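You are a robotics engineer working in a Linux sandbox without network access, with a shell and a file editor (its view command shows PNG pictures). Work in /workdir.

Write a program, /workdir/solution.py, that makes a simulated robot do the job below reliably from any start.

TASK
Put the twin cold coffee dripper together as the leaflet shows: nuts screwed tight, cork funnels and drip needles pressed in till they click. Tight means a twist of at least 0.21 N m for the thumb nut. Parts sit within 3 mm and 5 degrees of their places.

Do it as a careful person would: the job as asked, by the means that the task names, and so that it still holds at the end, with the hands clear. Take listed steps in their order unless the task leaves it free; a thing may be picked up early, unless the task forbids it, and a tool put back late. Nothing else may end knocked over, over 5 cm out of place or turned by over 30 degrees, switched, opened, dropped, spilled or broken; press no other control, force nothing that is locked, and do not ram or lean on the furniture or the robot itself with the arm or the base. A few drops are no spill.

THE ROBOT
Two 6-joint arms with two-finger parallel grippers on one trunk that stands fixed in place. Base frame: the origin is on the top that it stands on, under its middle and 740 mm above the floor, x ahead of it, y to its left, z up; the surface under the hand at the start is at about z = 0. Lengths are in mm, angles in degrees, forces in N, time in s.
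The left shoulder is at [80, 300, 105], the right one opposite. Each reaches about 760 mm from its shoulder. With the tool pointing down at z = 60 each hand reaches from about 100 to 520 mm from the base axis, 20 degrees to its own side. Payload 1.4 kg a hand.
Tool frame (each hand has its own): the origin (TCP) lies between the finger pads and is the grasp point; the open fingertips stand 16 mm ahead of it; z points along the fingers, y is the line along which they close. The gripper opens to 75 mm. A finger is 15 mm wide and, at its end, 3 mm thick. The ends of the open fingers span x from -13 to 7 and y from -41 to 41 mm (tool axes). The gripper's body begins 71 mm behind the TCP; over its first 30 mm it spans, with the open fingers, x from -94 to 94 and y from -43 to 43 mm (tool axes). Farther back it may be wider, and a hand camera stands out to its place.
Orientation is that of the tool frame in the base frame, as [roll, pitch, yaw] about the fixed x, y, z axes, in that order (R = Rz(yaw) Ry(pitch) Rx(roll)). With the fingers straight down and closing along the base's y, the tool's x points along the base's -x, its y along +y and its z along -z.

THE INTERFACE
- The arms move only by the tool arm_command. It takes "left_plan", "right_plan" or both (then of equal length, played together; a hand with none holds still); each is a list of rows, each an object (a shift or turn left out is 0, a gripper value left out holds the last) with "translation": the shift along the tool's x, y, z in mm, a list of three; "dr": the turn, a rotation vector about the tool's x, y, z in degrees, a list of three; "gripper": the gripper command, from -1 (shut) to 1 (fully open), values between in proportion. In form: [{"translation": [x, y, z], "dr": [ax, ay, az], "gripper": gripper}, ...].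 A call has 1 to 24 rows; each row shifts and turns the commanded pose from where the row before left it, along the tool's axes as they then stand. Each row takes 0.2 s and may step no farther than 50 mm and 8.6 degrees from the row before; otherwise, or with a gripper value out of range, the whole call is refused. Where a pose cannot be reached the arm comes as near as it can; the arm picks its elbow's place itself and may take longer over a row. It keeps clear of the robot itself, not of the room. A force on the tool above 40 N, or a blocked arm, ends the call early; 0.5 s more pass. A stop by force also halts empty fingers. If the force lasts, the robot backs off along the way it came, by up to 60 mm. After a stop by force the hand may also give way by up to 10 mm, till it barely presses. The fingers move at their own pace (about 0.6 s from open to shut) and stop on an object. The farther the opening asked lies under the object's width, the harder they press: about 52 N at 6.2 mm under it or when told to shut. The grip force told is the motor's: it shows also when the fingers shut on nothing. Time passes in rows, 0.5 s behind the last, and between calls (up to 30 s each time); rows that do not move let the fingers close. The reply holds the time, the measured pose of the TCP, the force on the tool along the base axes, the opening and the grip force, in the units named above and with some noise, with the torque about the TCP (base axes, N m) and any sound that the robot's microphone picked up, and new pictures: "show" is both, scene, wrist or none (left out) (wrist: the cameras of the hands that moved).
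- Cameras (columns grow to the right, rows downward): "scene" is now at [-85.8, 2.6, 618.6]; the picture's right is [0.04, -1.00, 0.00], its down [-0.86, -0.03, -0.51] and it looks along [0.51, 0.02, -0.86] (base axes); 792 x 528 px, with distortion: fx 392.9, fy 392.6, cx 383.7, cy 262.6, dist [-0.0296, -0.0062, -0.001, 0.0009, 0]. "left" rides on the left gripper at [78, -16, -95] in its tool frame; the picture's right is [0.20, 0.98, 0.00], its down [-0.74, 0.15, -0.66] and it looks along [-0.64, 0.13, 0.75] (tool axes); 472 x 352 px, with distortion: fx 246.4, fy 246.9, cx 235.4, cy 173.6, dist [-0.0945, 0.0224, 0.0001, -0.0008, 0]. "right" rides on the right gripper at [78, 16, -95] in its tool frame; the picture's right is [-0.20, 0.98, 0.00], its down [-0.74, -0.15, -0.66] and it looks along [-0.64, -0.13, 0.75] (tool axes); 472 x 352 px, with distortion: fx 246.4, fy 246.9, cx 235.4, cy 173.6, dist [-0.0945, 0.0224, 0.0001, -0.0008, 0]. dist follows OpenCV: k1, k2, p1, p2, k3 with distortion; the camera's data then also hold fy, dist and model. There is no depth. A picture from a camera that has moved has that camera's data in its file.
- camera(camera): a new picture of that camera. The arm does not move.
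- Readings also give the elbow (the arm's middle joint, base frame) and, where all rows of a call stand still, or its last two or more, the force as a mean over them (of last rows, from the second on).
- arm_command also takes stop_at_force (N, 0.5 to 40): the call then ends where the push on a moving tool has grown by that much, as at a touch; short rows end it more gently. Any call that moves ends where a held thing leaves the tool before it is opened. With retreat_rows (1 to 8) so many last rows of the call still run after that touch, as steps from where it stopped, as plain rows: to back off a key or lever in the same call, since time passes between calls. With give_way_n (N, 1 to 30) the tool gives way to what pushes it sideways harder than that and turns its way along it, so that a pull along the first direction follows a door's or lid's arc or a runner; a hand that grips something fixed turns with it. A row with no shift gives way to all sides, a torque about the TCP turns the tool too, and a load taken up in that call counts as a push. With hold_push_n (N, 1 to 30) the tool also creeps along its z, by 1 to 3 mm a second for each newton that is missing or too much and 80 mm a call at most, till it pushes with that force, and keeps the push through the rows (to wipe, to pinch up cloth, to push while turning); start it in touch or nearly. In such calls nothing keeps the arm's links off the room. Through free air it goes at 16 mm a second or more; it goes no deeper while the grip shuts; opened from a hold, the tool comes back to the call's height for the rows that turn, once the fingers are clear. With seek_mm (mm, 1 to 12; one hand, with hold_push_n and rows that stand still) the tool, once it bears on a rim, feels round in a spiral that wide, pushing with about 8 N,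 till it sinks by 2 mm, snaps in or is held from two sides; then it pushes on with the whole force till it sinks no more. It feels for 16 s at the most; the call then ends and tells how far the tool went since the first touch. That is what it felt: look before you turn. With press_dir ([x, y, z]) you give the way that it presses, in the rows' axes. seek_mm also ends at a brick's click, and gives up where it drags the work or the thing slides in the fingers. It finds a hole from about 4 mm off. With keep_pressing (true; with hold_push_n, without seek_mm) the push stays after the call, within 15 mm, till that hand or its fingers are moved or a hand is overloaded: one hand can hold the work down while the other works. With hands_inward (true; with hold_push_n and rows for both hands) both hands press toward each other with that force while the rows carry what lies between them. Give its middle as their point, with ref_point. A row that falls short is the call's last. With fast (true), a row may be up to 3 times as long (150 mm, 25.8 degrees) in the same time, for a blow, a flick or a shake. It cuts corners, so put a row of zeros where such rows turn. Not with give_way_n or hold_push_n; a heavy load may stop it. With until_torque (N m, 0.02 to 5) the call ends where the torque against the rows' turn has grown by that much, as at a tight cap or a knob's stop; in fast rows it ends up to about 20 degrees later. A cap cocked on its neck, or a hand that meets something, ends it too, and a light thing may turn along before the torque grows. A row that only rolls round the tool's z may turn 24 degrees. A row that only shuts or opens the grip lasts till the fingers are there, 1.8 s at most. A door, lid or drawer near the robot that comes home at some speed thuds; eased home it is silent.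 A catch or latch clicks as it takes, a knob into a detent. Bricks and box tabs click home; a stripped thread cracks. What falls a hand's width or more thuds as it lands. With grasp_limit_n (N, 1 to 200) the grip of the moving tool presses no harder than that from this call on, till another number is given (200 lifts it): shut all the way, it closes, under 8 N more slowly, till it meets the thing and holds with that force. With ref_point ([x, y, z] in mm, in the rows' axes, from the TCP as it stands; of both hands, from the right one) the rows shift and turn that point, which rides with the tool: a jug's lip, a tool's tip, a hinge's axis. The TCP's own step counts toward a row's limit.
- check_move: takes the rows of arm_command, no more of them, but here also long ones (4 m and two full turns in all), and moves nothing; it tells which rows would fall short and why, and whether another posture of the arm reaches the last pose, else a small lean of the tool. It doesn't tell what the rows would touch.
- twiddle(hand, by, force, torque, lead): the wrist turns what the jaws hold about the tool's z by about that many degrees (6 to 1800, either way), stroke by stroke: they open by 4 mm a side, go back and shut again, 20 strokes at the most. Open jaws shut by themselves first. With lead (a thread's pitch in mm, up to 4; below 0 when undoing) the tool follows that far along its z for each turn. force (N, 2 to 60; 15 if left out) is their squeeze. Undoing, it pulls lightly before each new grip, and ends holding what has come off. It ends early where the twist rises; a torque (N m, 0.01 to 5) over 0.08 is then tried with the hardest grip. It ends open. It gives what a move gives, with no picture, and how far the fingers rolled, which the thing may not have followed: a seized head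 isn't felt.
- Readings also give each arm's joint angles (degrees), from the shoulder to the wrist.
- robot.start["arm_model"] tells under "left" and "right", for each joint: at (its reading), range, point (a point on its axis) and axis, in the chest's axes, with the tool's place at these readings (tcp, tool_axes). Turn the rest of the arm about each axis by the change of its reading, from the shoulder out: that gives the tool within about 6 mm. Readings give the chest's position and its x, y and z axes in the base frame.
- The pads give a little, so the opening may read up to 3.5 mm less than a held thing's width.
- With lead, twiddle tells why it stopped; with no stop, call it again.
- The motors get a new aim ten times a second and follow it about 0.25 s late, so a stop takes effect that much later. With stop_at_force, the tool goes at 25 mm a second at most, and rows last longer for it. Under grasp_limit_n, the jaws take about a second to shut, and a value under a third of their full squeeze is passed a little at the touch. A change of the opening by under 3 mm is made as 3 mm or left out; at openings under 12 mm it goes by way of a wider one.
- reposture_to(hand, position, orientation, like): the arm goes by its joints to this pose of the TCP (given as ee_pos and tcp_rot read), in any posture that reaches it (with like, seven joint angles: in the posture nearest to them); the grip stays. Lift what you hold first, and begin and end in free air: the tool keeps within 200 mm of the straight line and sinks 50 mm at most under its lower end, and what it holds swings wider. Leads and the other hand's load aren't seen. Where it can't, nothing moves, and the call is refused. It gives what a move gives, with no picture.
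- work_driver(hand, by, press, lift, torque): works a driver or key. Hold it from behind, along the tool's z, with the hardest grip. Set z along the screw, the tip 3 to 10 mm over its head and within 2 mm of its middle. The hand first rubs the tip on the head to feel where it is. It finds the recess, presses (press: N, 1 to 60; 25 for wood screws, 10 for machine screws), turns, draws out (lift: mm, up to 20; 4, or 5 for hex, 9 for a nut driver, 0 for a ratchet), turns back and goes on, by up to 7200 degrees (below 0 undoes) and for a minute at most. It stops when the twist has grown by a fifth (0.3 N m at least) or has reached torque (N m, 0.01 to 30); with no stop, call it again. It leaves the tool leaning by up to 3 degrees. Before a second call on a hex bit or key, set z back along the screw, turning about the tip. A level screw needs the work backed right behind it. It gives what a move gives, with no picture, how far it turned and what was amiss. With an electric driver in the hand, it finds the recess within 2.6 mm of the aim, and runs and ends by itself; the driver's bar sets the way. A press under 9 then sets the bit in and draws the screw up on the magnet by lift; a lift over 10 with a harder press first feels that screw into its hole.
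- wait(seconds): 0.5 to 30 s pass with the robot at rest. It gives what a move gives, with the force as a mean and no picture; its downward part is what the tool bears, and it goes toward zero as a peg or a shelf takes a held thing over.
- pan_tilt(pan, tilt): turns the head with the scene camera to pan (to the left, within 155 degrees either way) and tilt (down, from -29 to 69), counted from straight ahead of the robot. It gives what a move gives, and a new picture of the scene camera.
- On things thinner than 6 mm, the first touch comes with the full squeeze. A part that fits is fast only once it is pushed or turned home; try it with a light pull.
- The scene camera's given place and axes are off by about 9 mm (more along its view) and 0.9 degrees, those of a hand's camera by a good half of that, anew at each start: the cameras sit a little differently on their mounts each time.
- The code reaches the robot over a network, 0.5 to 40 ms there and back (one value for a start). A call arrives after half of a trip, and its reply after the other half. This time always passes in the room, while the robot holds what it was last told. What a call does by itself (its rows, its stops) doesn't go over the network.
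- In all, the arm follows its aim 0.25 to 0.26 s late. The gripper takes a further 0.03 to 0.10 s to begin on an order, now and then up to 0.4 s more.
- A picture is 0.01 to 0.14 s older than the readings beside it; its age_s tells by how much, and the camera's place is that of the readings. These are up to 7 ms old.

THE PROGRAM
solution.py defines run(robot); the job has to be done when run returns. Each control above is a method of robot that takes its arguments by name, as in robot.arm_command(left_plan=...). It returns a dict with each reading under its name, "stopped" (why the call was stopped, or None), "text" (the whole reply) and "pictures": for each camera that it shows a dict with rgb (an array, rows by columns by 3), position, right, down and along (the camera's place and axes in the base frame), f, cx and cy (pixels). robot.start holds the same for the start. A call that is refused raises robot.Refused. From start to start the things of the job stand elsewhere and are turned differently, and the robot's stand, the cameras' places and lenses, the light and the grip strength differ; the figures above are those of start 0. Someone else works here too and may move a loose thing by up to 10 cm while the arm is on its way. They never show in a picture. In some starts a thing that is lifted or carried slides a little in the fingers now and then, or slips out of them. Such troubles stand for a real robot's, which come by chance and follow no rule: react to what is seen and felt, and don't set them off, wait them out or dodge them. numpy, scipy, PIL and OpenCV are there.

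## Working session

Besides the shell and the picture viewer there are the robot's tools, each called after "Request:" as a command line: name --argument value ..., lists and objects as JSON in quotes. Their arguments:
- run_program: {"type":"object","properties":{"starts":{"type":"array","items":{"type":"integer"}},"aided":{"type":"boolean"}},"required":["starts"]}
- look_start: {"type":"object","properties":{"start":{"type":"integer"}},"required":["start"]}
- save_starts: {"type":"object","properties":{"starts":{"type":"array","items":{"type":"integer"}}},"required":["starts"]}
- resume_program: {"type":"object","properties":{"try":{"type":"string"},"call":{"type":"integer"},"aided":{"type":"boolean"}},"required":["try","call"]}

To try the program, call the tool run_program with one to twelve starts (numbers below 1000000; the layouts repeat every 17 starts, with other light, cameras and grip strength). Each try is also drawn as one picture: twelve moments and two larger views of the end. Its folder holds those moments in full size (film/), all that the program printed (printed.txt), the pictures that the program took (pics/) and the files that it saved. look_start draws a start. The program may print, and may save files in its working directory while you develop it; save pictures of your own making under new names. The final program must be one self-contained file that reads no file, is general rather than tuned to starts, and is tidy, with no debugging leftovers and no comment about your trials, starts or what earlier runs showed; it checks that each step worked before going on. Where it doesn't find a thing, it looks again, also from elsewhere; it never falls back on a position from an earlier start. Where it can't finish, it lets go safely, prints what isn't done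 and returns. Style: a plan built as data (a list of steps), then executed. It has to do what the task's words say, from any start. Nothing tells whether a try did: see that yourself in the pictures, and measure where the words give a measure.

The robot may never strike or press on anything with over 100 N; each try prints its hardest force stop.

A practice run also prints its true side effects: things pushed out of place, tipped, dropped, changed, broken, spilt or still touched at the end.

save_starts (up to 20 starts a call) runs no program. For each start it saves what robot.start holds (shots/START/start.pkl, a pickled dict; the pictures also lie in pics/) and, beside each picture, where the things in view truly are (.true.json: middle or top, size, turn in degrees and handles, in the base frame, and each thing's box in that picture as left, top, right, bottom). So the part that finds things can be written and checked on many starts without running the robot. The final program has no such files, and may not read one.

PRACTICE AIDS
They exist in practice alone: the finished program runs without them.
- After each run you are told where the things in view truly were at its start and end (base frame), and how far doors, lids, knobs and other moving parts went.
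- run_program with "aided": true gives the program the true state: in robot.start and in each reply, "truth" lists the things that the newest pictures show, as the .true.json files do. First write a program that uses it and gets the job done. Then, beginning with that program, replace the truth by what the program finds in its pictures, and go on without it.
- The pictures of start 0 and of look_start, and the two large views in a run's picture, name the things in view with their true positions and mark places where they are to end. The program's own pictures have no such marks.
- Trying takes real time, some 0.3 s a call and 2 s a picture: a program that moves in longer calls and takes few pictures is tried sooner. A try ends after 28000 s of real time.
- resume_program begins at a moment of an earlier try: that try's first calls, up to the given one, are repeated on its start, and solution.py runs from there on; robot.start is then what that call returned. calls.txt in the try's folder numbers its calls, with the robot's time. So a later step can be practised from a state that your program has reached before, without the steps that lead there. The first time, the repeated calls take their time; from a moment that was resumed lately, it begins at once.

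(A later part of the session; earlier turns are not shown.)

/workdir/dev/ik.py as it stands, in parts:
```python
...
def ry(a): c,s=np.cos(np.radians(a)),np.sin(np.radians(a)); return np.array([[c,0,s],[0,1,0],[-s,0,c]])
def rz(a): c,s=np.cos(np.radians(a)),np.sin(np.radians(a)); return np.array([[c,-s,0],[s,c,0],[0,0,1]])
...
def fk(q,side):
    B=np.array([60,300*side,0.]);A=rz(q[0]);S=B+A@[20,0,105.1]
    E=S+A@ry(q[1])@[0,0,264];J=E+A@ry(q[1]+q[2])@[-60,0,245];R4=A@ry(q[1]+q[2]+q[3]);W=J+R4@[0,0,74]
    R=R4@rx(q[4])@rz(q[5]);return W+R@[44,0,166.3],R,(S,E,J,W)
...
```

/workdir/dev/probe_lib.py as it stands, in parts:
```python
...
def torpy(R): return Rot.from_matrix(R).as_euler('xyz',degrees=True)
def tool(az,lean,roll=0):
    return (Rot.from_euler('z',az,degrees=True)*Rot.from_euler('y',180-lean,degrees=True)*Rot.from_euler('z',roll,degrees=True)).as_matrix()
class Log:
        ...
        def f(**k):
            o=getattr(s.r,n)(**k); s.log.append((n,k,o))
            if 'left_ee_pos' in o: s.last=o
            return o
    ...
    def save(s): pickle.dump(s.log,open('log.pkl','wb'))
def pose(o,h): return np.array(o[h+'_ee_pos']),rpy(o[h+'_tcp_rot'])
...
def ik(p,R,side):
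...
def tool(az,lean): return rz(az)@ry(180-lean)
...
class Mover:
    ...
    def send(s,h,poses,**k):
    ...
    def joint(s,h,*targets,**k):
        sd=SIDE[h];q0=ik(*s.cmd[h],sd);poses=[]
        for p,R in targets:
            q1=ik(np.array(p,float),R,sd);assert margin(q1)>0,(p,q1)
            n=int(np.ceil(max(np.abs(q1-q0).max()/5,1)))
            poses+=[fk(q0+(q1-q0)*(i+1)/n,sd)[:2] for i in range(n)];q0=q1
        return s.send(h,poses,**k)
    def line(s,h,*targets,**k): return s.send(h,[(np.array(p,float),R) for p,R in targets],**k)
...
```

Request:
run_program --starts '[0]' --aided true

```text
start 0: the program ran to its end; ended at 55 s after 40 calls; force stops 4, the hardest at 44 N; side effects: none; picture: runs/007_start0/film.png
truly, at the start (base frame, mm): dripper shelf middle [245.0, -30.0, 17.0], turned -90.0 degrees; dripper leg middle [490.0, 20.0, 76.0], turned -90.0 degrees; coffee flask middle [113.0, -52.0, 36.0], turned -65.0 degrees; grounds cup middle [398.0, 277.0, 34.0], turned -13.0 degrees; mesh filter middle [231.0, 335.0, 30.0], turned 12.0 degrees; water tank middle [506.0, 275.0, 48.0], turned -175.0 degrees; tank lid middle [464.0, 172.0, 8.0], turned 104.0 degrees; dripper leg middle [490.0, -80.0, 76.0], turned -90.0 degrees; coffee flask middle [235.0, -333.0, 36.0], turned -85.0 degrees; grounds cup middle [339.0, -254.0, 34.0], turned -24.0 degrees; mesh filter middle [132.0, -232.0, 30.0], turned -8.0 degrees; water tank middle [653.0, -326.0, 48.0], turned -99.0 degrees; tank lid middle [477.0, -155.0, 8.0], turned -170.0 degrees; cork funnel middle [106.0, 101.0, 8.0], turned 166.0 degrees; thumb nut middle [200.0, 244.0, 8.0], turned -12.0 degrees; drip needle middle [230.0, -217.0, 52.0], turned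 90.0 degrees
truly, at the end (base frame, mm): dripper shelf middle [245.0, -31.0, 17.0], turned -90.0 degrees; dripper leg middle [490.0, 20.0, 76.0], turned -90.0 degrees; coffee flask middle [113.0, -52.0, 36.0], turned -65.0 degrees; grounds cup middle [398.0, 277.0, 34.0], turned -13.0 degrees; water tank middle [506.0, 275.0, 48.0], turned -175.0 degrees; tank lid middle [464.0, 172.0, 8.0], turned 104.0 degrees; dripper leg middle [490.0, -80.0, 76.0], turned -90.0 degrees; coffee flask middle [235.0, -333.0, 36.0], turned -85.0 degrees; grounds cup middle [339.0, -254.0, 34.0], turned -24.0 degrees; mesh filter middle [132.0, -232.0, 30.0], turned -8.0 degrees; water tank middle [653.0, -326.0, 48.0], turned -99.0 degrees; tank lid middle [477.0, -155.0, 8.0], turned -170.0 degrees; cork funnel middle [106.0, 101.0, 8.0], turned 166.0 degrees; thumb nut middle [200.0, 244.0, 8.0], turned -12.0 degrees; drip needle middle [230.0, -217.0, 52.0], turned 90.0 degrees; cork funnel middle [471.0, -270.0, 8.0], turned 28.0 degrees
1.74  2.02 -3.66  0.5   0.53] F [0.33, -1.51, 14.13] [-0.02, -0.04, 0.0] 
z-5      [ 0.2 -0.1 20.7] dq [ 0.23  2.31  2.61 -4.83  0.5   0.53] F [0.58, -1.58, 17.79] [0.01, -0.03, 0.05] 
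z-10     [ 0.2 -0.2 25.5] dq [ 0.25  2.88  3.19 -5.97  0.5   0.55] F [0.51, -1.45, 21.76] [0.0, -0.06, 0.05] 
z-15     [ 0.1 -0.4 30.3] dq [ 0.3   3.47  3.75 -7.12  0.5   0.5 ] F [-0.44, -0.68, 25.69] [-0.03, -0.07, 0.02] 
z-20     [-1.   1.1 34.2] dq [ 0.23  4.2   3.88 -8.19  0.5   0.53] F [-0.58, -0.64, 29.14] [-0.02, -0.03, 0.03] 
z-30     [-2.   1.9 41.9] dq [  0.28   5.13   4.74 -10.48   0.5    0.48] F [-0.99, 0.07, 36.14] [-0.04, -0.1, 0.04] 
STOP stopped in row 2 (left hand): the force on the tool passed its limit at 44 N (the readings are from after the stop); the commanded pose is now the measured one []
z-40     [0. 0. 0.] dq [0. 0. 0. 0. 0. 0.] F [-0.2, -1.0, 3.6] [0.04, 0.03, -0.06] stopped in row 2 (left hand): the force on the tool passed its limit at 44 N (the readings are from after the stop); the commanded pose is now the measured one
stop4    [  0.2  -1.4 -33.8] dq [-0.11 -5.64 -6.48 12.32 -0.44  0.06] F [0.0, 0.6, -0.1] [0.0, -0.01, 0.02] stopped in row 10 (left hand): the force on the tool passed its limit at 40 N (the readings are from after the stop); the commanded pose is now the measured one
['clock: 50.2', "left joints allow a turn about the tool's z of: [100.0, -100.0]", 'stops so far: 3, the hardest at 44 N', 'stopped in row 10 (left hand): the force on the tool passed its limit at 40 N (the readings are from after the stop); the commanded pose is now the measured one']
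zero     [  0.3  -1.4 -33.8] dq [-0.14 -5.67 -6.47 12.34 -0.46  0.04] F [0.17, -0.21, 0.14] [0.02, 0.0, -0.02] 
push20   [  2.9  -4.7 -34. ] dq [-0.15 -6.38 -7.04 14.81 -0.62  0.17] F [-2.67, 2.55, 6.31] [-0.02, 0.03, -0.02] stopped in row 3 (left hand): the force on the tool passed its limit at 40 N (the readings are from after the stop); the commanded pose is now the measured one
['clock: 52.4', "left joints allow a turn about the tool's z of: [100.0, -100.0]", 'stops so far: 4, the hardest at 44 N', 'stopped in row 3 (left hand): the force on the tool passed its limit at 40 N (the readings are from after the stop); the commanded pose is now the measured one']
zero     [  2.9  -4.8 -34. ] dq [-0.13 -6.4  -7.02 14.83 -0.6   0.19] F [-0.42, -0.35, 0.41] [0.01, -0.02, 0.03] 
up30     [ 2.3 -2.4 -8.8] dq [-0.44 -1.34 -2.25  4.59 -0.66  0.04] F [-0.5, 0.1, -3.3] [-0.03, -0.02, -0.02]
```

```bash
cd /workdir; cat runs/007_start0/printed.txt | tr -s ' ' | head -48
```

```text
rep [ 0.6 -1.6 2.4] dq [-0.49 -0.46 0.7 -0.24 -1.09 -0.49] F [2.0, 0.3, 3.1] [0.06, 0.02, -0.08] 
zero [ 0.3 -0.1 1.7] dq [ 0.15 -0. 0.33 -0.23 0.23 -0.17] F [1.87, 0.14, 1.57] [0.06, 0.01, -0.07] 
move [-0.92 1.51 4.34] dq [-0.13 0.8 0.57 -1.17 -0.13 -0.24] F [-1.5, 0.0, 0.8] [0.01, -0.01, -0.06] 
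dither [-0.12 0.71 -2.46] dq [-0.15 -0.28 -0.23 0.11 -0.11 -0.1 ] F [0.6, -0.7, -1.0] [0.02, -0.02, 0.03] 
move [ 1.31 -1.2 -2.77] dq [-0.51 -0.25 -0.6 0.88 -0.79 -0.79] F [1.1, 1.1, -2.1] [-0.05, -0.01, -0.04] 
dither [ 0.71 -0.2 0.93] dq [-0.23 0.1 0.03 0.18 -0.14 0.04] F [-0.7, -0.9, 1.5] [0.0, 0.01, 0.04] 
move [1.5 0.83 0.78] dq [-0.47 0.22 -0.11 0.28 -0.11 0.05] F [-0.4, -1.4, 2.8] [0.03, 0.07, 0.08] 
dither [ 0. 1.63 -0.72] dq [-0.42 0.19 -0.16 -0.15 -0.22 -0.23] F [-1.0, 0.8, -1.3] [0.0, -0.01, 0.02] 
move [1.1 0.35 2.74] dq [-0.09 0.1 0.47 -0.34 0.22 0.18] F [-0.6, -1.5, 2.2] [0.05, 0.02, 0.07] 
dither [-0. 0.25 -0.66] dq [-0.09 0.12 -0.25 0.23 -0.03 0.09] F [-0.3, 0.7, -0.1] [0.02, -0.03, -0.02] 
z30 [ 0.1 -2.2 5.8] dq [ 0.5 0.35 1.16 -1.31 0.32 0.42] F [-0.06, 1.14, 1.0] [0.02, 0.02, 0.0] 
z22 [-0.3 -1.3 5.1] dq [ 0.37 0.7 0.89 -1.39 0.23 0.33] F [-0.14, 0.5, 1.73] [0.03, 0.02, -0.02] 
z18 [-0.3 -1.8 3.5] dq [ 0.5 0.37 0.62 -0.79 0.33 0.42] F [0.46, 0.03, 1.9] [0.03, 0.04, 0.05] 
z14 [ 0.8 -1.4 3.4] dq [ 0.11 0.21 0.66 -0.66 0.09 0.29] F [-0.92, -0.74, 2.48] [0.02, 0.05, 0.0] 
z10 [ 0.6 -1.5 2.6] dq [ 0.19 0.03 0.59 -0.52 0.15 0.34] F [-0.7, -1.22, 1.64] [0.02, 0.06, 0.04] 
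z5 [ 0.1 -1.4 2.6] dq [ 0.24 0.23 0.53 -0.66 0.11 0.31] F [-0.09, 0.23, 2.03] [0.0, 0.04, 0.01] 
z0 [ 2.1 -3.6 5.6] dq [ 0.29 0.45 0.73 -0.28 0.15 0.34] F [-2.28, 2.43, 5.65] [0.03, 0.04, 0.02] 
STOP stopped in row 3 (left hand): the force on the tool passed its limit at 40 N (the readings are from after the stop); the commanded pose is now the measured one []
z-5 [0. 0. 0.] dq [0. 0. 0. 0. 0. 0.] F [-8.89, 6.24, 15.85] [0.06, 0.03, 0.03] stopped in row 3 (left hand): the force on the tool passed its limit at 40 N (the readings are from after the stop); the commanded pose is now the measured one
z30 [-0.5 -0.5 1.6] dq [ 0.36 0.32 0.06 -0.19 0.4 0.46] F [0.19, -0.17, 1.17] [0.01, -0.01, 0.01] 
z22 [-0.3 -0.7 1.5] dq [ 0.36 0.17 0.19 -0.27 0.4 0.46] F [0.12, -0.49, 1.45] [0.04, 0.0, 0.01] 
z18 [ 0.4 -0.7 2.6] dq [ 0.25 0.28 0.37 -0.45 0.4 0.45] F [0.01, -0.34, 2.42] [-0.03, -0.03, 0.0] 
z14 [ 0.3 -0.6 4.8] dq [ 0.3 0.53 0.63 -0.97 0.5 0.5 ] F [-0.38, -0.12, 3.66] [0.02, -0.07, 0.04] 
z10 [ 0.2 -0.1 6.1] dq [ 0.23 0.67 0.78 -1.36 0.5 0.53] F [-0.2, -0.08, 6.13] [-0.08, 0.01, 0.03] 
z5 [ 0.2 -0.1 11. ] dq [ 0.23 1.2 1.42 -2.52 0.5 0.53] F [-0.06, -1.21, 9.69] [0.03, -0.06, 0.03] 
z0 [ 0.2 -0.1 15.8] dq [ 0.23 1.74 2.02 -3.66 0.5 0.53] F [0.33, -1.51, 14.13] [-0.02, -0.04, 0.0] 
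z-5 [ 0.2 -0.1 20.7] dq [ 0.23 2.31 2.61 -4.83 0.5 0.53] F [0.58, -1.58, 17.79] [0.01, -0.03, 0.05] 
z-10 [ 0.2 -0.2 25.5] dq [ 0.25 2.88 3.19 -5.97 0.5 0.55] F [0.51, -1.45, 21.76] [0.0, -0.06, 0.05] 
z-15 [ 0.1 -0.4 30.3] dq [ 0.3 3.47 3.75 -7.12 0.5 0.5 ] F [-0.44, -0.68, 25.69] [-0.03, -0.07, 0.02] 
z-20 [-1. 1.1 34.2] dq [ 0.23 4.2 3.88 -8.19 0.5 0.53] F [-0.58, -0.64, 29.14] [-0.02, -0.03, 0.03] 
z-30 [-2. 1.9 41.9] dq [ 0.28 5.13 4.74 -10.48 0.5 0.48] F [-0.99, 0.07, 36.14] [-0.04, -0.1, 0.04] 
STOP stopped in row 2 (left hand): the force on the tool passed its limit at 44 N (the readings are from after the stop); the commanded pose is now the measured one []
z-40 [0. 0. 0.] dq [0. 0. 0. 0. 0. 0.] F [-0.2, -1.0, 3.6] [0.04, 0.03, -0.06] stopped in row 2 (left hand): the force on the tool passed its limit at 44 N (the readings are from after the stop); the commanded pose is now the measured one
stop4 [ 0.2 -1.4 -33.8] dq [-0.11 -5.64 -6.48 12.32 -0.44 0.06] F [0.0, 0.6, -0.1] [0.0, -0.01, 0.02] stopped in row 10 (left hand): the force on the tool passed its limit at 40 N (the readings are from after the stop); the commanded pose is now the measured one
['clock: 50.2', "left joints allow a turn about the tool's z of: [100.0, -100.0]", 'stops so far: 3, the hardest at 44 N', 'stopped in row 10 (left hand): the force on the tool passed its limit at 40 N (the readings are from after the stop); the commanded pose is now the measured one']
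zero [ 0.3 -1.4 -33.8] dq [-0.14 -5.67 -6.47 12.34 -0.46 0.04] F [0.17, -0.21, 0.14] [0.02, 0.0, -0.02] 
push20 [ 2.9 -4.7 -34. ] dq [-0.15 -6.38 -7.04 14.81 -0.62 0.17] F [-2.67, 2.55, 6.31] [-0.02, 0.03, -0.02] stopped in row 3 (left hand): the force on the tool passed its limit at 40 N (the readings are from after the stop); the commanded pose is now the measured one
['clock: 52.4', "left joints allow a turn about the tool's z of: [100.0, -100.0]", 'stops so far: 4, the hardest at 44 N', 'stopped in row 3 (left hand): the force on the tool passed its limit at 40 N (the readings are from after the stop); the commanded pose is now the measured one']
zero [ 2.9 -4.8 -34. ] dq [-0.13 -6.4 -7.02 14.83 -0.6 0.19] F [-0.42, -0.35, 0.41] [0.01, -0.02, 0.03] 
up30 [ 2.3 -2.4 -8.8] dq [-0.44 -1.34 -2.25 4.59 -0.66 0.04] F [-0.5, 0.1, -3.3] [-0.03, -0.02, -0.02] 
```

```bash
cd /workdir; cat dev/probe_lib.py > solution.py; cat >> solution.py <<'EOF'
np.set_printoptions(precision=1,suppress=True,linewidth=200)
def run(robot):
    r=Log(robot);m=Mover(r);h='left';f=open('out.txt','w')
    def pr(t,o):
        q=ik(*pose(o,h),1);qc=ik(*m.cmd[h],1)
        print(f'{t:8s}',np.array(o[h+'_ee_pos']),'dq',qc-q,'F',np.array(o.get(h+'_mean force',o[h+'_contact_force'])),o[h+'_moment'],(o['stopped'] or '')[:90],file=f)
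    try:
        m.joint(h,([330,300,280],tool(0,40)),([60,650,280],tool(90,40)))
        for lean,g in ((45,0),(25,0),(45,-1)):
            p=np.array([60,660,60.]);R=tool(90,lean)
            o=r.reposture_to(hand=h,position=list(p),orientation=list(torpy(R)));m.cmd[h]=(p,R);m.line(h,([60,660,20.],R),grip=g)
            for z in (12,8,4,0,-5,-10,-15,-20,-30,-40):
                o=m.send(h,[(np.array([60,660,z*1.]),R)]*2);pr(f'z{z}',o)
                if o['stopped']: break
            m.line(h,([60,660,50.],R))
        R=tool(90,45);p=np.array([60,660,40.]);o=r.reposture_to(hand=h,position=list(p),orientation=list(torpy(R)));m.cmd[h]=(p,R)
        o=r.arm_command(left_plan=[dict(translation=list(R.T@[0,0,-3]),gripper=0)]*18,stop_at_force=4);pr('stop4',o);print(o['stopped'],file=f)
        o=r.arm_command(left_plan=[dict()]*3);pr('zero',o)
        o=r.arm_command(left_plan=[dict()]*15,hold_push_n=20,press_dir=list(R.T@[0,0,-1]));pr('push20',o);print([l for l in o['text'].split('\n') if not l.startswith(('right','chest','head','left_'))],file=f)
        o=r.arm_command(left_plan=[dict()]*3);pr('zero',o)
        o=r.arm_command(left_plan=[dict(translation=list(R.T@[0,0,5]))]*6);pr('up30',o)
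    finally: r.save();f.close();print(' '*2000)
EOF
```

```text
(no output)
```

Request:
run_program --starts '[0]' --aided true

```text
start 0: the program ran to its end; ended at 59 s after 47 calls; force stops 4, the hardest at 48 N; side effects: none; picture: runs/008_start0/film.png
truly, at the start (base frame, mm): dripper shelf middle [245.0, -30.0, 17.0], turned -90.0 degrees; dripper leg middle [490.0, 20.0, 76.0], turned -90.0 degrees; coffee flask middle [113.0, -52.0, 36.0], turned -65.0 degrees; grounds cup middle [398.0, 277.0, 34.0], turned -13.0 degrees; mesh filter middle [231.0, 335.0, 30.0], turned 12.0 degrees; water tank middle [506.0, 275.0, 48.0], turned -175.0 degrees; tank lid middle [464.0, 172.0, 8.0], turned 104.0 degrees; dripper leg middle [490.0, -80.0, 76.0], turned -90.0 degrees; coffee flask middle [235.0, -333.0, 36.0], turned -85.0 degrees; grounds cup middle [339.0, -254.0, 34.0], turned -24.0 degrees; mesh filter middle [132.0, -232.0, 30.0], turned -8.0 degrees; water tank middle [653.0, -326.0, 48.0], turned -99.0 degrees; tank lid middle [477.0, -155.0, 8.0], turned -170.0 degrees; cork funnel middle [106.0, 101.0, 8.0], turned 166.0 degrees; thumb nut middle [200.0, 244.0, 8.0], turned -12.0 degrees; drip needle middle [230.0, -217.0, 52.0], turned 90.0 degrees
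truly, at the end (base frame, mm): dripper shelf middle [245.0, -30.0, 17.0], turned -90.0 degrees; dripper leg middle [490.0, 20.0, 76.0], turned -90.0 degrees; coffee flask middle [113.0, -52.0, 36.0], turned -65.0 degrees; grounds cup middle [398.0, 277.0, 34.0], turned -13.0 degrees; mesh filter middle [231.0, 335.0, 30.0], turned 12.0 degrees; water tank middle [506.0, 275.0, 48.0], turned -175.0 degrees; tank lid middle [464.0, 172.0, 8.0], turned 104.0 degrees; dripper leg middle [490.0, -80.0, 76.0], turned -90.0 degrees; coffee flask middle [235.0, -333.0, 36.0], turned -85.0 degrees; grounds cup middle [339.0, -254.0, 34.0], turned -24.0 degrees; mesh filter middle [132.0, -232.0, 30.0], turned -8.0 degrees; water tank middle [653.0, -326.0, 48.0], turned -99.0 degrees; tank lid middle [477.0, -155.0, 8.0], turned -170.0 degrees; cork funnel middle [106.0, 101.0, 8.0], turned 166.0 degrees; thumb nut middle [200.0, 244.0, 8.0], turned -12.0 degrees; drip needle middle [230.0, -217.0, 52.0], turned 90.0 degrees
stopped in row 2 (left hand): the force on the tool passed its limit at 46 N (the readings are from after the stop); the commanded pose is now the measured one []
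STOP stopped in row 3 (left hand): the force on the tool passed its limit at 42 N (the readings are from after the stop); the commanded pose is now the measured one []
STOP stopped in row 2 (left hand): the force on the tool passed its limit at 48 N (the readings are from after the stop); the commanded pose is now the measured one []
```

```bash
cd /workdir; cat runs/008_start0/out.txt | tr -s ' '
```

```text
z12 [ 59.1 662.4 15.1] dq [-0.2 0.1 0.7 -0.6 -0.1 -0.2] F [-0.2 -0.2 2.1] [-0.05, 0.0, -0.01] 
z8 [ 59.3 661.9 11.1] dq [-0.1 0.2 0.7 -0.7 -0.1 -0.2] F [-0.3 -0.2 1.8] [-0.05, 0.0, 0.01] 
z4 [ 59.6 663. 11.1] dq [-0.1 0.8 0.8 -1. -0.1 -0.2] F [-0.2 -1.6 4. ] [-0.03, -0.05, -0.05] 
z0 [ 59.2 664.3 10.5] dq [-0.2 1.3 0.9 -1. -0.2 -0.2] F [ 0.2 -3.7 7.2] [-0.08, -0.06, -0.03] 
z-5 [ 59.8 666.4 10. ] dq [-0.2 2. 0.9 -0.9 -0.4 -0.3] F [-0.5 -6.8 10.2] [-0.07, -0.12, -0.09] 
z-10 [ 59.9 668.9 9.4] dq [-0.2 2.5 1. -0.6 -0.5 -0.3] F [-0.7 -9. 11.9] [-0.07, -0.18, -0.12] 
z-15 [ 60.9 671.3 9. ] dq [-0.1 3.1 1.1 -0.6 -0.6 -0.2] F [-0.7 -9. 13.8] [-0.03, -0.16, -0.17] 
z-20 [ 60.7 673.8 8.6] dq [-0.2 3.8 1.2 -0.3 -0.7 -0.2] F [ -0.5 -10.4 15.4] [-0.05, -0.23, -0.19] 
z-30 [ 60.7 674.4 4.9] dq [-0.3 5.1 1.9 -2.4 -1. -0.3] F [ -0.6 -11.2 28.4] [-3.15, -0.23, -0.17] 
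z-40 [ 61. 675.2 9.6] dq [0. 0. 0. 0. 0. 0.] F [-1.4 -2.5 3.3] [-0.04, -0.04, -0.1] stopped in row 2 (left hand): the force on the tool passed its limit at 46 N (the readings
z12 [ 59.7 660.6 16.3] dq [-0.3 0.6 0.2 -0.4 -0.5 0. ] F [-0.1 -0.6 3.1] [-0.04, -0.07, 0.01] 
z8 [ 59.9 660.6 16.1] dq [-0.2 1.1 0.6 -1.2 -0.5 0.1] F [-0.7 0.1 6.5] [-0.08, -0.08, -0.02] 
z4 [ 59.9 660.6 15.8] dq [-0.2 1.4 1.2 -2.2 -0.5 0.1] F [-1. -2.1 9.9] [-0.05, -0.19, -0.07] 
z0 [ 60. 660.6 15.6] dq [-0.2 1.9 1.5 -2.9 -0.5 -0. ] F [-1.1 -1.7 11.8] [-0.08, -0.23, -0.05] 
z-5 [ 59.8 660.5 15.3] dq [-0.3 2.6 1.8 -3.7 -0.5 0. ] F [-0.3 -3.7 15.4] [-0.12, -0.28, -0.07] 
z-10 [ 59.9 660.3 14.8] dq [-0.3 3.6 1.7 -4. -0.5 -0. ] F [-1.2 -5.7 18. ] [-0.1, -0.27, -0.1] 
z-15 [ 59.9 660.4 14.6] dq [-0.3 4.1 2.2 -5.1 -0.5 -0. ] F [-0.8 -8.3 21.2] [-0.06, -0.34, -0.14] 
z-20 [ 59.9 660.3 14.3] dq [-0.3 4.8 2.5 -6.1 -0.5 -0. ] F [-1.4 -9.2 23.8] [-0.09, -0.39, -0.14] 
z-30 [ 59.7 659.3 10.5] dq [-0.3 5.9 2.9 -7.6 -0.5 -0.1] F [ -1.3 -11.9 28.8] [-0.01, -0.44, -0.17] 
z-40 [ 59.7 655.5 15.8] dq [0. 0. 0. 0. 0. 0.] F [ -1.5 -16.2 37.2] [-0.05, -0.07, -0.03] stopped in row 3 (left hand): the force on the tool passed its limit at 42 N (the readings
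z12 [ 59.2 660.7 16.1] dq [ 0. 0.7 0.2 -0.5 0.3 -0.2] F [0.3 0.1 2. ] [-0.05, 0.06, 0.0] 
z8 [ 59.4 660.8 11.4] dq [ 0.1 0.5 0.1 -0.3 0.3 -0.2] F [-0.3 -0.1 1.9] [-0.05, -0.01, 0.01] 
z4 [ 58.3 662.7 10.1] dq [-0.1 0.8 0.4 -0.4 0.3 -0.2] F [-0.1 -1.4 4.1] [-0.07, -0.02, 0.01] 
z0 [ 59. 663.1 9.9] dq [ 0. 1.5 0.5 -0.8 0.4 -0.1] F [ 0. -2.7 5.8] [-0.05, 0.05, 0.02] 
z-5 [ 58.6 665.5 9.6] dq [-0.1 2.1 0.7 -0.8 0.3 -0.2] F [ 0.1 -6.8 9.4] [-0.09, 0.04, 0.02] 
z-10 [ 58.6 668.9 9.1] dq [-0.1 2.5 0.9 -0.4 0.3 -0.2] F [ 0.2 -9.4 12.6] [-0.07, 0.04, 0.03] 
z-15 [ 58.3 672.1 8.5] dq [-0.1 2.9 1.1 -0.1 0.3 -0.2] F [ 0.6 -9.7 13.7] [-0.01, 0.04, 0.03] 
z-20 [ 58.4 675.3 8.2] dq [-0.1 3.4 1.2 0.3 0.3 -0.2] F [ 0.2 -10.7 16.5] [-1.18, -0.04, 0.03] 
z-30 [ 58.8 674.5 4.2] dq [-0. 4.9 2. -2.6 0.3 -0.1] F [ 0. -13.6 28.7] [-2.35, -0.1, 0.03] 
z-40 [ 58.7 675.1 9. ] dq [0. 0. 0. 0. 0. 0.] F [-0.1 -1.9 2.9] [-0.02, 0.02, 0.03] stopped in row 2 (left hand): the force on the tool passed its limit at 48 N (the readings
stop4 [ 59.8 661.6 11.1] dq [-0. -4.5 -4. 9.1 -0. -0. ] F [ 0.2 -0.4 -0.8] [0.07, -0.01, 0.0] stopped in row 13 (left hand): the force on the tool changed by as much as was asked; the 
stopped in row 13 (left hand): the force on the tool changed by as much as was asked; the commanded pose now lies on the row's line, as far along as the tool got
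zero [ 59.8 661.6 11.1] dq [-0. -4.5 -4. 9.1 -0. -0. ] F [ 0.2 -0.1 -0.6] [0.07, -0.02, 0.04] 
push20 [ 60.4 666.3 10.5] dq [-0.1 -5. -5.2 12.9 -0.3 -0.1] F [-0.3 -4.5 8.1] [-0.07, 0.02, -0.04] stopped in row 5 (left hand): the force on the tool passed its limit at 40 N (the readings
['clock: 56.0', "left joints allow a turn about the tool's z of: [120.0, -120.0]", 'stops so far: 4, the hardest at 48 N', 'stopped in row 5 (left hand): the force on the tool passed its limit at 40 N (the readings are from after the stop); the commanded pose is now the measured one']
zero [ 60.6 666.4 10.5] dq [-0.1 -5. -5.3 13.1 -0.4 -0.2] F [-0.2 0.5 0.7] [-0.02, -0.02, -0.01] 
up30 [ 60.4 662. 34.1] dq [-0.1 -0.5 -2.4 4.8 -0.3 -0.1] F [ 0.6 -1.5 -2.9] [0.05, 0.04, -0.01] 
```

```bash
cd /workdir/dev; python3 - <<'EOF'
import pickle,re
from ik import *
np.set_printoptions(precision=2,suppress=True,linewidth=200)
def jac(q,sd):
    p,R,(S,E,J,W)=fk(q,sd);A=rz(q[0]);R4=A@ry(q[1]+q[2]+q[3])
    ax=np.array([[0,0,1.],A[:,1],A[:,1],A[:,1],R4[:,0],R[:,2]]);pt=np.array([[60,300*sd,0],S,E,J,W,W])
    return np.c_[np.cross(ax,p-pt)/1000,ax]
rec=pickle.load(open('../runs/007_start0/rec.pkl','rb'));T=[];D=[]
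for t,q,qc,o in rec[:-5]:
    if o['stopped']: continue
    T.append(-jac(q,1)@np.r_[o.get('left_mean force',o['left_contact_force']),o['left_moment']]);D.append(np.radians(qc-q))
T=np.array(T);D=np.array(D)
for j in range(6): c=np.polyfit(D[:,j],T[:,j],1);print(j,c,np.std(T[:,j]-np.polyval(c,D[:,j])),np.degrees(np.ptp(D[:,j])))
T=[];D=[]
log=pickle.load(open('../runs/008_start0/log.pkl','rb'))
for lean,rows in ((45,range(5,14)),(25,range(18,27))):
  for z,i in zip((12,8,4,0,-5,-10,-15,-20,-30),rows):
    o=log[i][2];q=ik(np.array(o['left_ee_pos']),Rot.from_euler('xyz',o['left_tcp_rot'],degrees=True).as_matrix(),1);qc=ik(np.array([60,660,z]),tool(90,lean),1)
    T.append(-jac(q,1)@np.r_[o.get('left_mean force',o['left_contact_force']),o['left_moment']]);D.append(np.radians(qc-q));print(z,o['left_ee_pos'][2],np.degrees(D[-1]),T[-1],T[-1]/D[-1])
EOF
```

```text
0 [2.22 0.05] 0.17466891059031397 1.0108607219681292
1 [89.28  0.08] 0.439271080388775 5.593814584846981
2 [75.41  0.05] 0.4620757152379247 5.348554532828104
3 [9.15 0.17] 0.2407940530528925 11.358813293159557
4 [-6.67 -0.01] 0.11589789240742902 1.5912457101401623
5 [ 6.09 -0.  ] 0.052883309863873865 1.3331857849843323
12 15.1 [-0.16  0.07  0.68 -0.55 -0.08 -0.18] [-0.06  0.66  0.59  0.2   0.02 -0.02] [ 20.05 531.94  49.92 -20.86 -15.72   4.75]
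8 11.1 [-0.15  0.16  0.67 -0.73 -0.15 -0.25] [-0.12  0.55  0.48  0.16  0.06 -0.01] [ 47.25 193.47  40.93 -12.23 -22.83   1.54]
4 11.1 [-0.09  0.8   0.83 -1.03 -0.1  -0.2 ] [-0.03  1.21  0.76  0.22 -0.04 -0.01] [ 17.72  86.22  52.35 -12.2   19.62   2.44]
0 10.5 [-0.2   1.34  0.85 -0.99 -0.22 -0.21] [ 0.09  2.05  1.02  0.21 -0.09  0.03] [-24.51  87.89  68.18 -12.25  24.13  -8.28]
-5 10.0 [-0.17  1.97  0.95 -0.92 -0.37 -0.25] [-0.09  2.82  0.93  0.08 -0.07  0.01] [29.59 81.8  56.15 -4.77 11.6  -1.72]
-10 9.4 [-0.21  2.54  1.   -0.64 -0.5  -0.27] [-0.14  3.24  0.76 -0.03 -0.11  0.03] [37.95 73.13 43.54  2.52 12.05 -5.49]
-15 9.0 [-0.12  3.15  1.14 -0.59 -0.64 -0.21] [-0.09  3.94  1.39  0.32 -0.14 -0.02] [ 42.96  71.69  70.14 -31.57  12.08   4.71]
-20 8.6 [-0.19  3.76  1.18 -0.34 -0.72 -0.19] [ 0.01  4.38  1.43  0.36 -0.24  0.04] [ -4.22  66.71  69.57 -59.46  19.14 -11.7 ]
-30 4.9 [-0.31  5.09  1.85 -2.44 -1.01 -0.27] [-0.03  5.78  2.33 -0.9  -0.24  0.1 ] [  5.86  65.05  72.24  21.07  13.46 -20.98]
12 16.3 [-0.28  0.6   0.24 -0.44 -0.49  0.02] [-0.06  0.97  0.66  0.02 -0.04  0.03] [ 11.84  92.41 157.28  -2.36   4.81  92.18]
8 16.1 [-0.24  1.07  0.6  -1.17 -0.47  0.05] [-0.25  2.16  1.86  0.37  0.03 -0.01] [ 58.61 115.26 176.86 -17.94  -4.12 -14.46]
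4 15.8 [-0.24  1.4   1.17 -2.17 -0.47  0.05] [-0.31  3.14  2.08  0.08 -0.04 -0.02] [ 72.47 128.56 101.98  -2.04   4.96 -25.79]
0 15.6 [-0.23  1.9   1.51 -2.91 -0.51 -0.03] [-0.33  3.8   2.76  0.28 -0.07  0.01] [ 81.51 114.56 104.87  -5.51   7.59 -22.6 ]
-5 15.3 [-0.26  2.61  1.79 -3.7  -0.48  0.04] [-0.05  4.78  3.04 -0.   -0.25  0.05] [ 10.21 104.97  97.29   0.04  29.5   77.22]
-10 14.8 [-0.25  3.55  1.66 -4.01 -0.52 -0.05] [-0.32  5.51  3.16 -0.24 -0.12 -0.01] [ 72.55  88.95 109.18   3.37  12.78  18.02]
-15 14.6 [-0.25  4.13  2.19 -5.12 -0.52 -0.05] [-0.16  6.39  3.21 -0.59 -0.25 -0.  ] [37.27 88.72 83.88  6.63 27.89  5.71]
-20 14.3 [-0.25  4.83  2.53 -6.06 -0.52 -0.05] [-0.35  7.17  3.61 -0.67 -0.21 -0.  ] [80.74 85.01 81.61  6.3  23.5   4.95]
-30 10.5 [-0.29  5.9   2.89 -7.59 -0.54 -0.08] [-0.29  8.62  4.1  -0.89 -0.3  -0.  ] [57.05 83.63 81.38  6.7  31.59  2.58]
```

```bash
cd /workdir; cat dev/probe_lib.py > solution.py; cat >> solution.py <<'EOF'
np.set_printoptions(precision=2,suppress=True,linewidth=200)
def run(robot):
    r=Log(robot);m=Mover(r);h='left';rec=[]
    try:
        m.joint(h,([330,300,280],tool(0,40)))
        p=np.array([370,100,250.]);R=tool(-35,40)
        o=r.reposture_to(hand=h,position=list(p),orientation=list(torpy(R)));m.cmd[h]=(p,R);q0=ik(p,R,1)
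        for j in range(6):
            for a in [3,2.6,2.2,1.8,1.4,1.0,.6,.2,-.2,-.6,-1,-1,-1,-.6,-.2,.2,.6,1,1.4,1.8,0]:
                q=q0.copy();q[j]+=a;o=m.send(h,[fk(q,1)[:2]]*2);rec.append((j,q-q0,ik(*pose(o,h),1)-q0,o))
    finally: pickle.dump(rec,open('rec.pkl','wb'))
EOF
```

```text
(no output)
```

Request:
run_program --starts '[0]' --aided true

```text
start 0: the program ran to its end; ended at 148 s after 128 calls; force stops 0; side effects: none; picture: runs/009_start0/film.png
truly, at the start (base frame, mm): dripper shelf middle [245.0, -30.0, 17.0], turned -90.0 degrees; dripper leg middle [490.0, 20.0, 76.0], turned -90.0 degrees; coffee flask middle [113.0, -52.0, 36.0], turned -65.0 degrees; grounds cup middle [398.0, 277.0, 34.0], turned -13.0 degrees; mesh filter middle [231.0, 335.0, 30.0], turned 12.0 degrees; water tank middle [506.0, 275.0, 48.0], turned -175.0 degrees; tank lid middle [464.0, 172.0, 8.0], turned 104.0 degrees; dripper leg middle [490.0, -80.0, 76.0], turned -90.0 degrees; coffee flask middle [235.0, -333.0, 36.0], turned -85.0 degrees; grounds cup middle [339.0, -254.0, 34.0], turned -24.0 degrees; mesh filter middle [132.0, -232.0, 30.0], turned -8.0 degrees; water tank middle [653.0, -326.0, 48.0], turned -99.0 degrees; tank lid middle [477.0, -155.0, 8.0], turned -170.0 degrees; cork funnel middle [106.0, 101.0, 8.0], turned 166.0 degrees; thumb nut middle [200.0, 244.0, 8.0], turned -12.0 degrees; drip needle middle [230.0, -217.0, 52.0], turned 90.0 degrees
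truly, at the end (base frame, mm): dripper shelf middle [245.0, -30.0, 17.0], turned -90.0 degrees; dripper leg middle [490.0, 20.0, 76.0], turned -90.0 degrees; coffee flask middle [113.0, -52.0, 36.0], turned -65.0 degrees; grounds cup middle [398.0, 277.0, 34.0], turned -13.0 degrees; mesh filter middle [231.0, 335.0, 30.0], turned 12.0 degrees; water tank middle [506.0, 275.0, 48.0], turned -175.0 degrees; tank lid middle [464.0, 172.0, 8.0], turned 104.0 degrees; dripper leg middle [490.0, -80.0, 76.0], turned -90.0 degrees; coffee flask middle [235.0, -333.0, 36.0], turned -85.0 degrees; grounds cup middle [339.0, -254.0, 34.0], turned -24.0 degrees; mesh filter middle [132.0, -232.0, 30.0], turned -8.0 degrees; water tank middle [653.0, -326.0, 48.0], turned -99.0 degrees; tank lid middle [477.0, -155.0, 8.0], turned -170.0 degrees; cork funnel middle [106.0, 101.0, 8.0], turned 166.0 degrees; thumb nut middle [200.0, 244.0, 8.0], turned -12.0 degrees; drip needle middle [230.0, -217.0, 52.0], turned 90.0 degrees
```

```bash
cd /workdir/dev; cat > plot.py <<'EOF'
import numpy as np, cv2
def plot(series,w=600,h=260,title=''):
    im=np.full((h,w,3),255,np.uint8);al=np.concatenate([np.asarray(s,float) for s in series]);lo,hi=np.nanmin(al),np.nanmax(al);hi+=1e-6
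    cols=[(0,0,0),(255,0,0),(0,160,0),(0,0,255),(200,0,200),(0,180,180),(255,140,0)]
    Y=lambda v:h-10-(v-lo)/(hi-lo)*(h-30)
    if lo<0<hi: cv2.line(im,(0,int(Y(0))),(w,int(Y(0))),(200,200,200))
    for k,s in enumerate(series):
        p=np.c_[np.linspace(40,w-5,len(s)),Y(np.asarray(s,float))].astype(np.int32);cv2.polylines(im,[p],False,cols[k%7],1,cv2.LINE_AA)
        for x in p: cv2.circle(im,tuple(x),1,cols[k%7],-1)
    cv2.putText(im,f'{hi:.1f}  {title}',(0,14),0,.45,(0,0,0));cv2.putText(im,f'{lo:.1f}',(0,h-4),0,.45,(0,0,0));return im
def grid(ims,cols,f):
    ims=list(ims)+[np.zeros_like(ims[0])]*(-len(ims)%cols);cv2.imwrite(f,np.vstack([np.hstack(ims[i:i+cols]) for i in range(0,len(ims),cols)])[...,::-1])
EOF
python3 - <<'EOF'
import pickle
from plot import *
rec=pickle.load(open('../runs/009_start0/rec.pkl','rb'));ims=[]
for j in range(6):
    r=[x for x in rec if x[0]==j]
    ims.append(plot([[x[1][j] for x in r]]+[[x[2][k] for x in r] for k in range(6)],480,300,f'J{j+1}: k cmd, r g b m c o'))
    ims.append(plot([[x[3]['left_mean force'][k] if 'left_mean force' in x[3] else x[3]['left_contact_force'][k] for x in r] for k in range(3)]+[[10*x[3]['left_moment'][k] for x in r] for k in range(3)],320,300,'F, 10M'))
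grid(ims,4,'/tmp/a.png')
EOF
```

```text
(no output)
```

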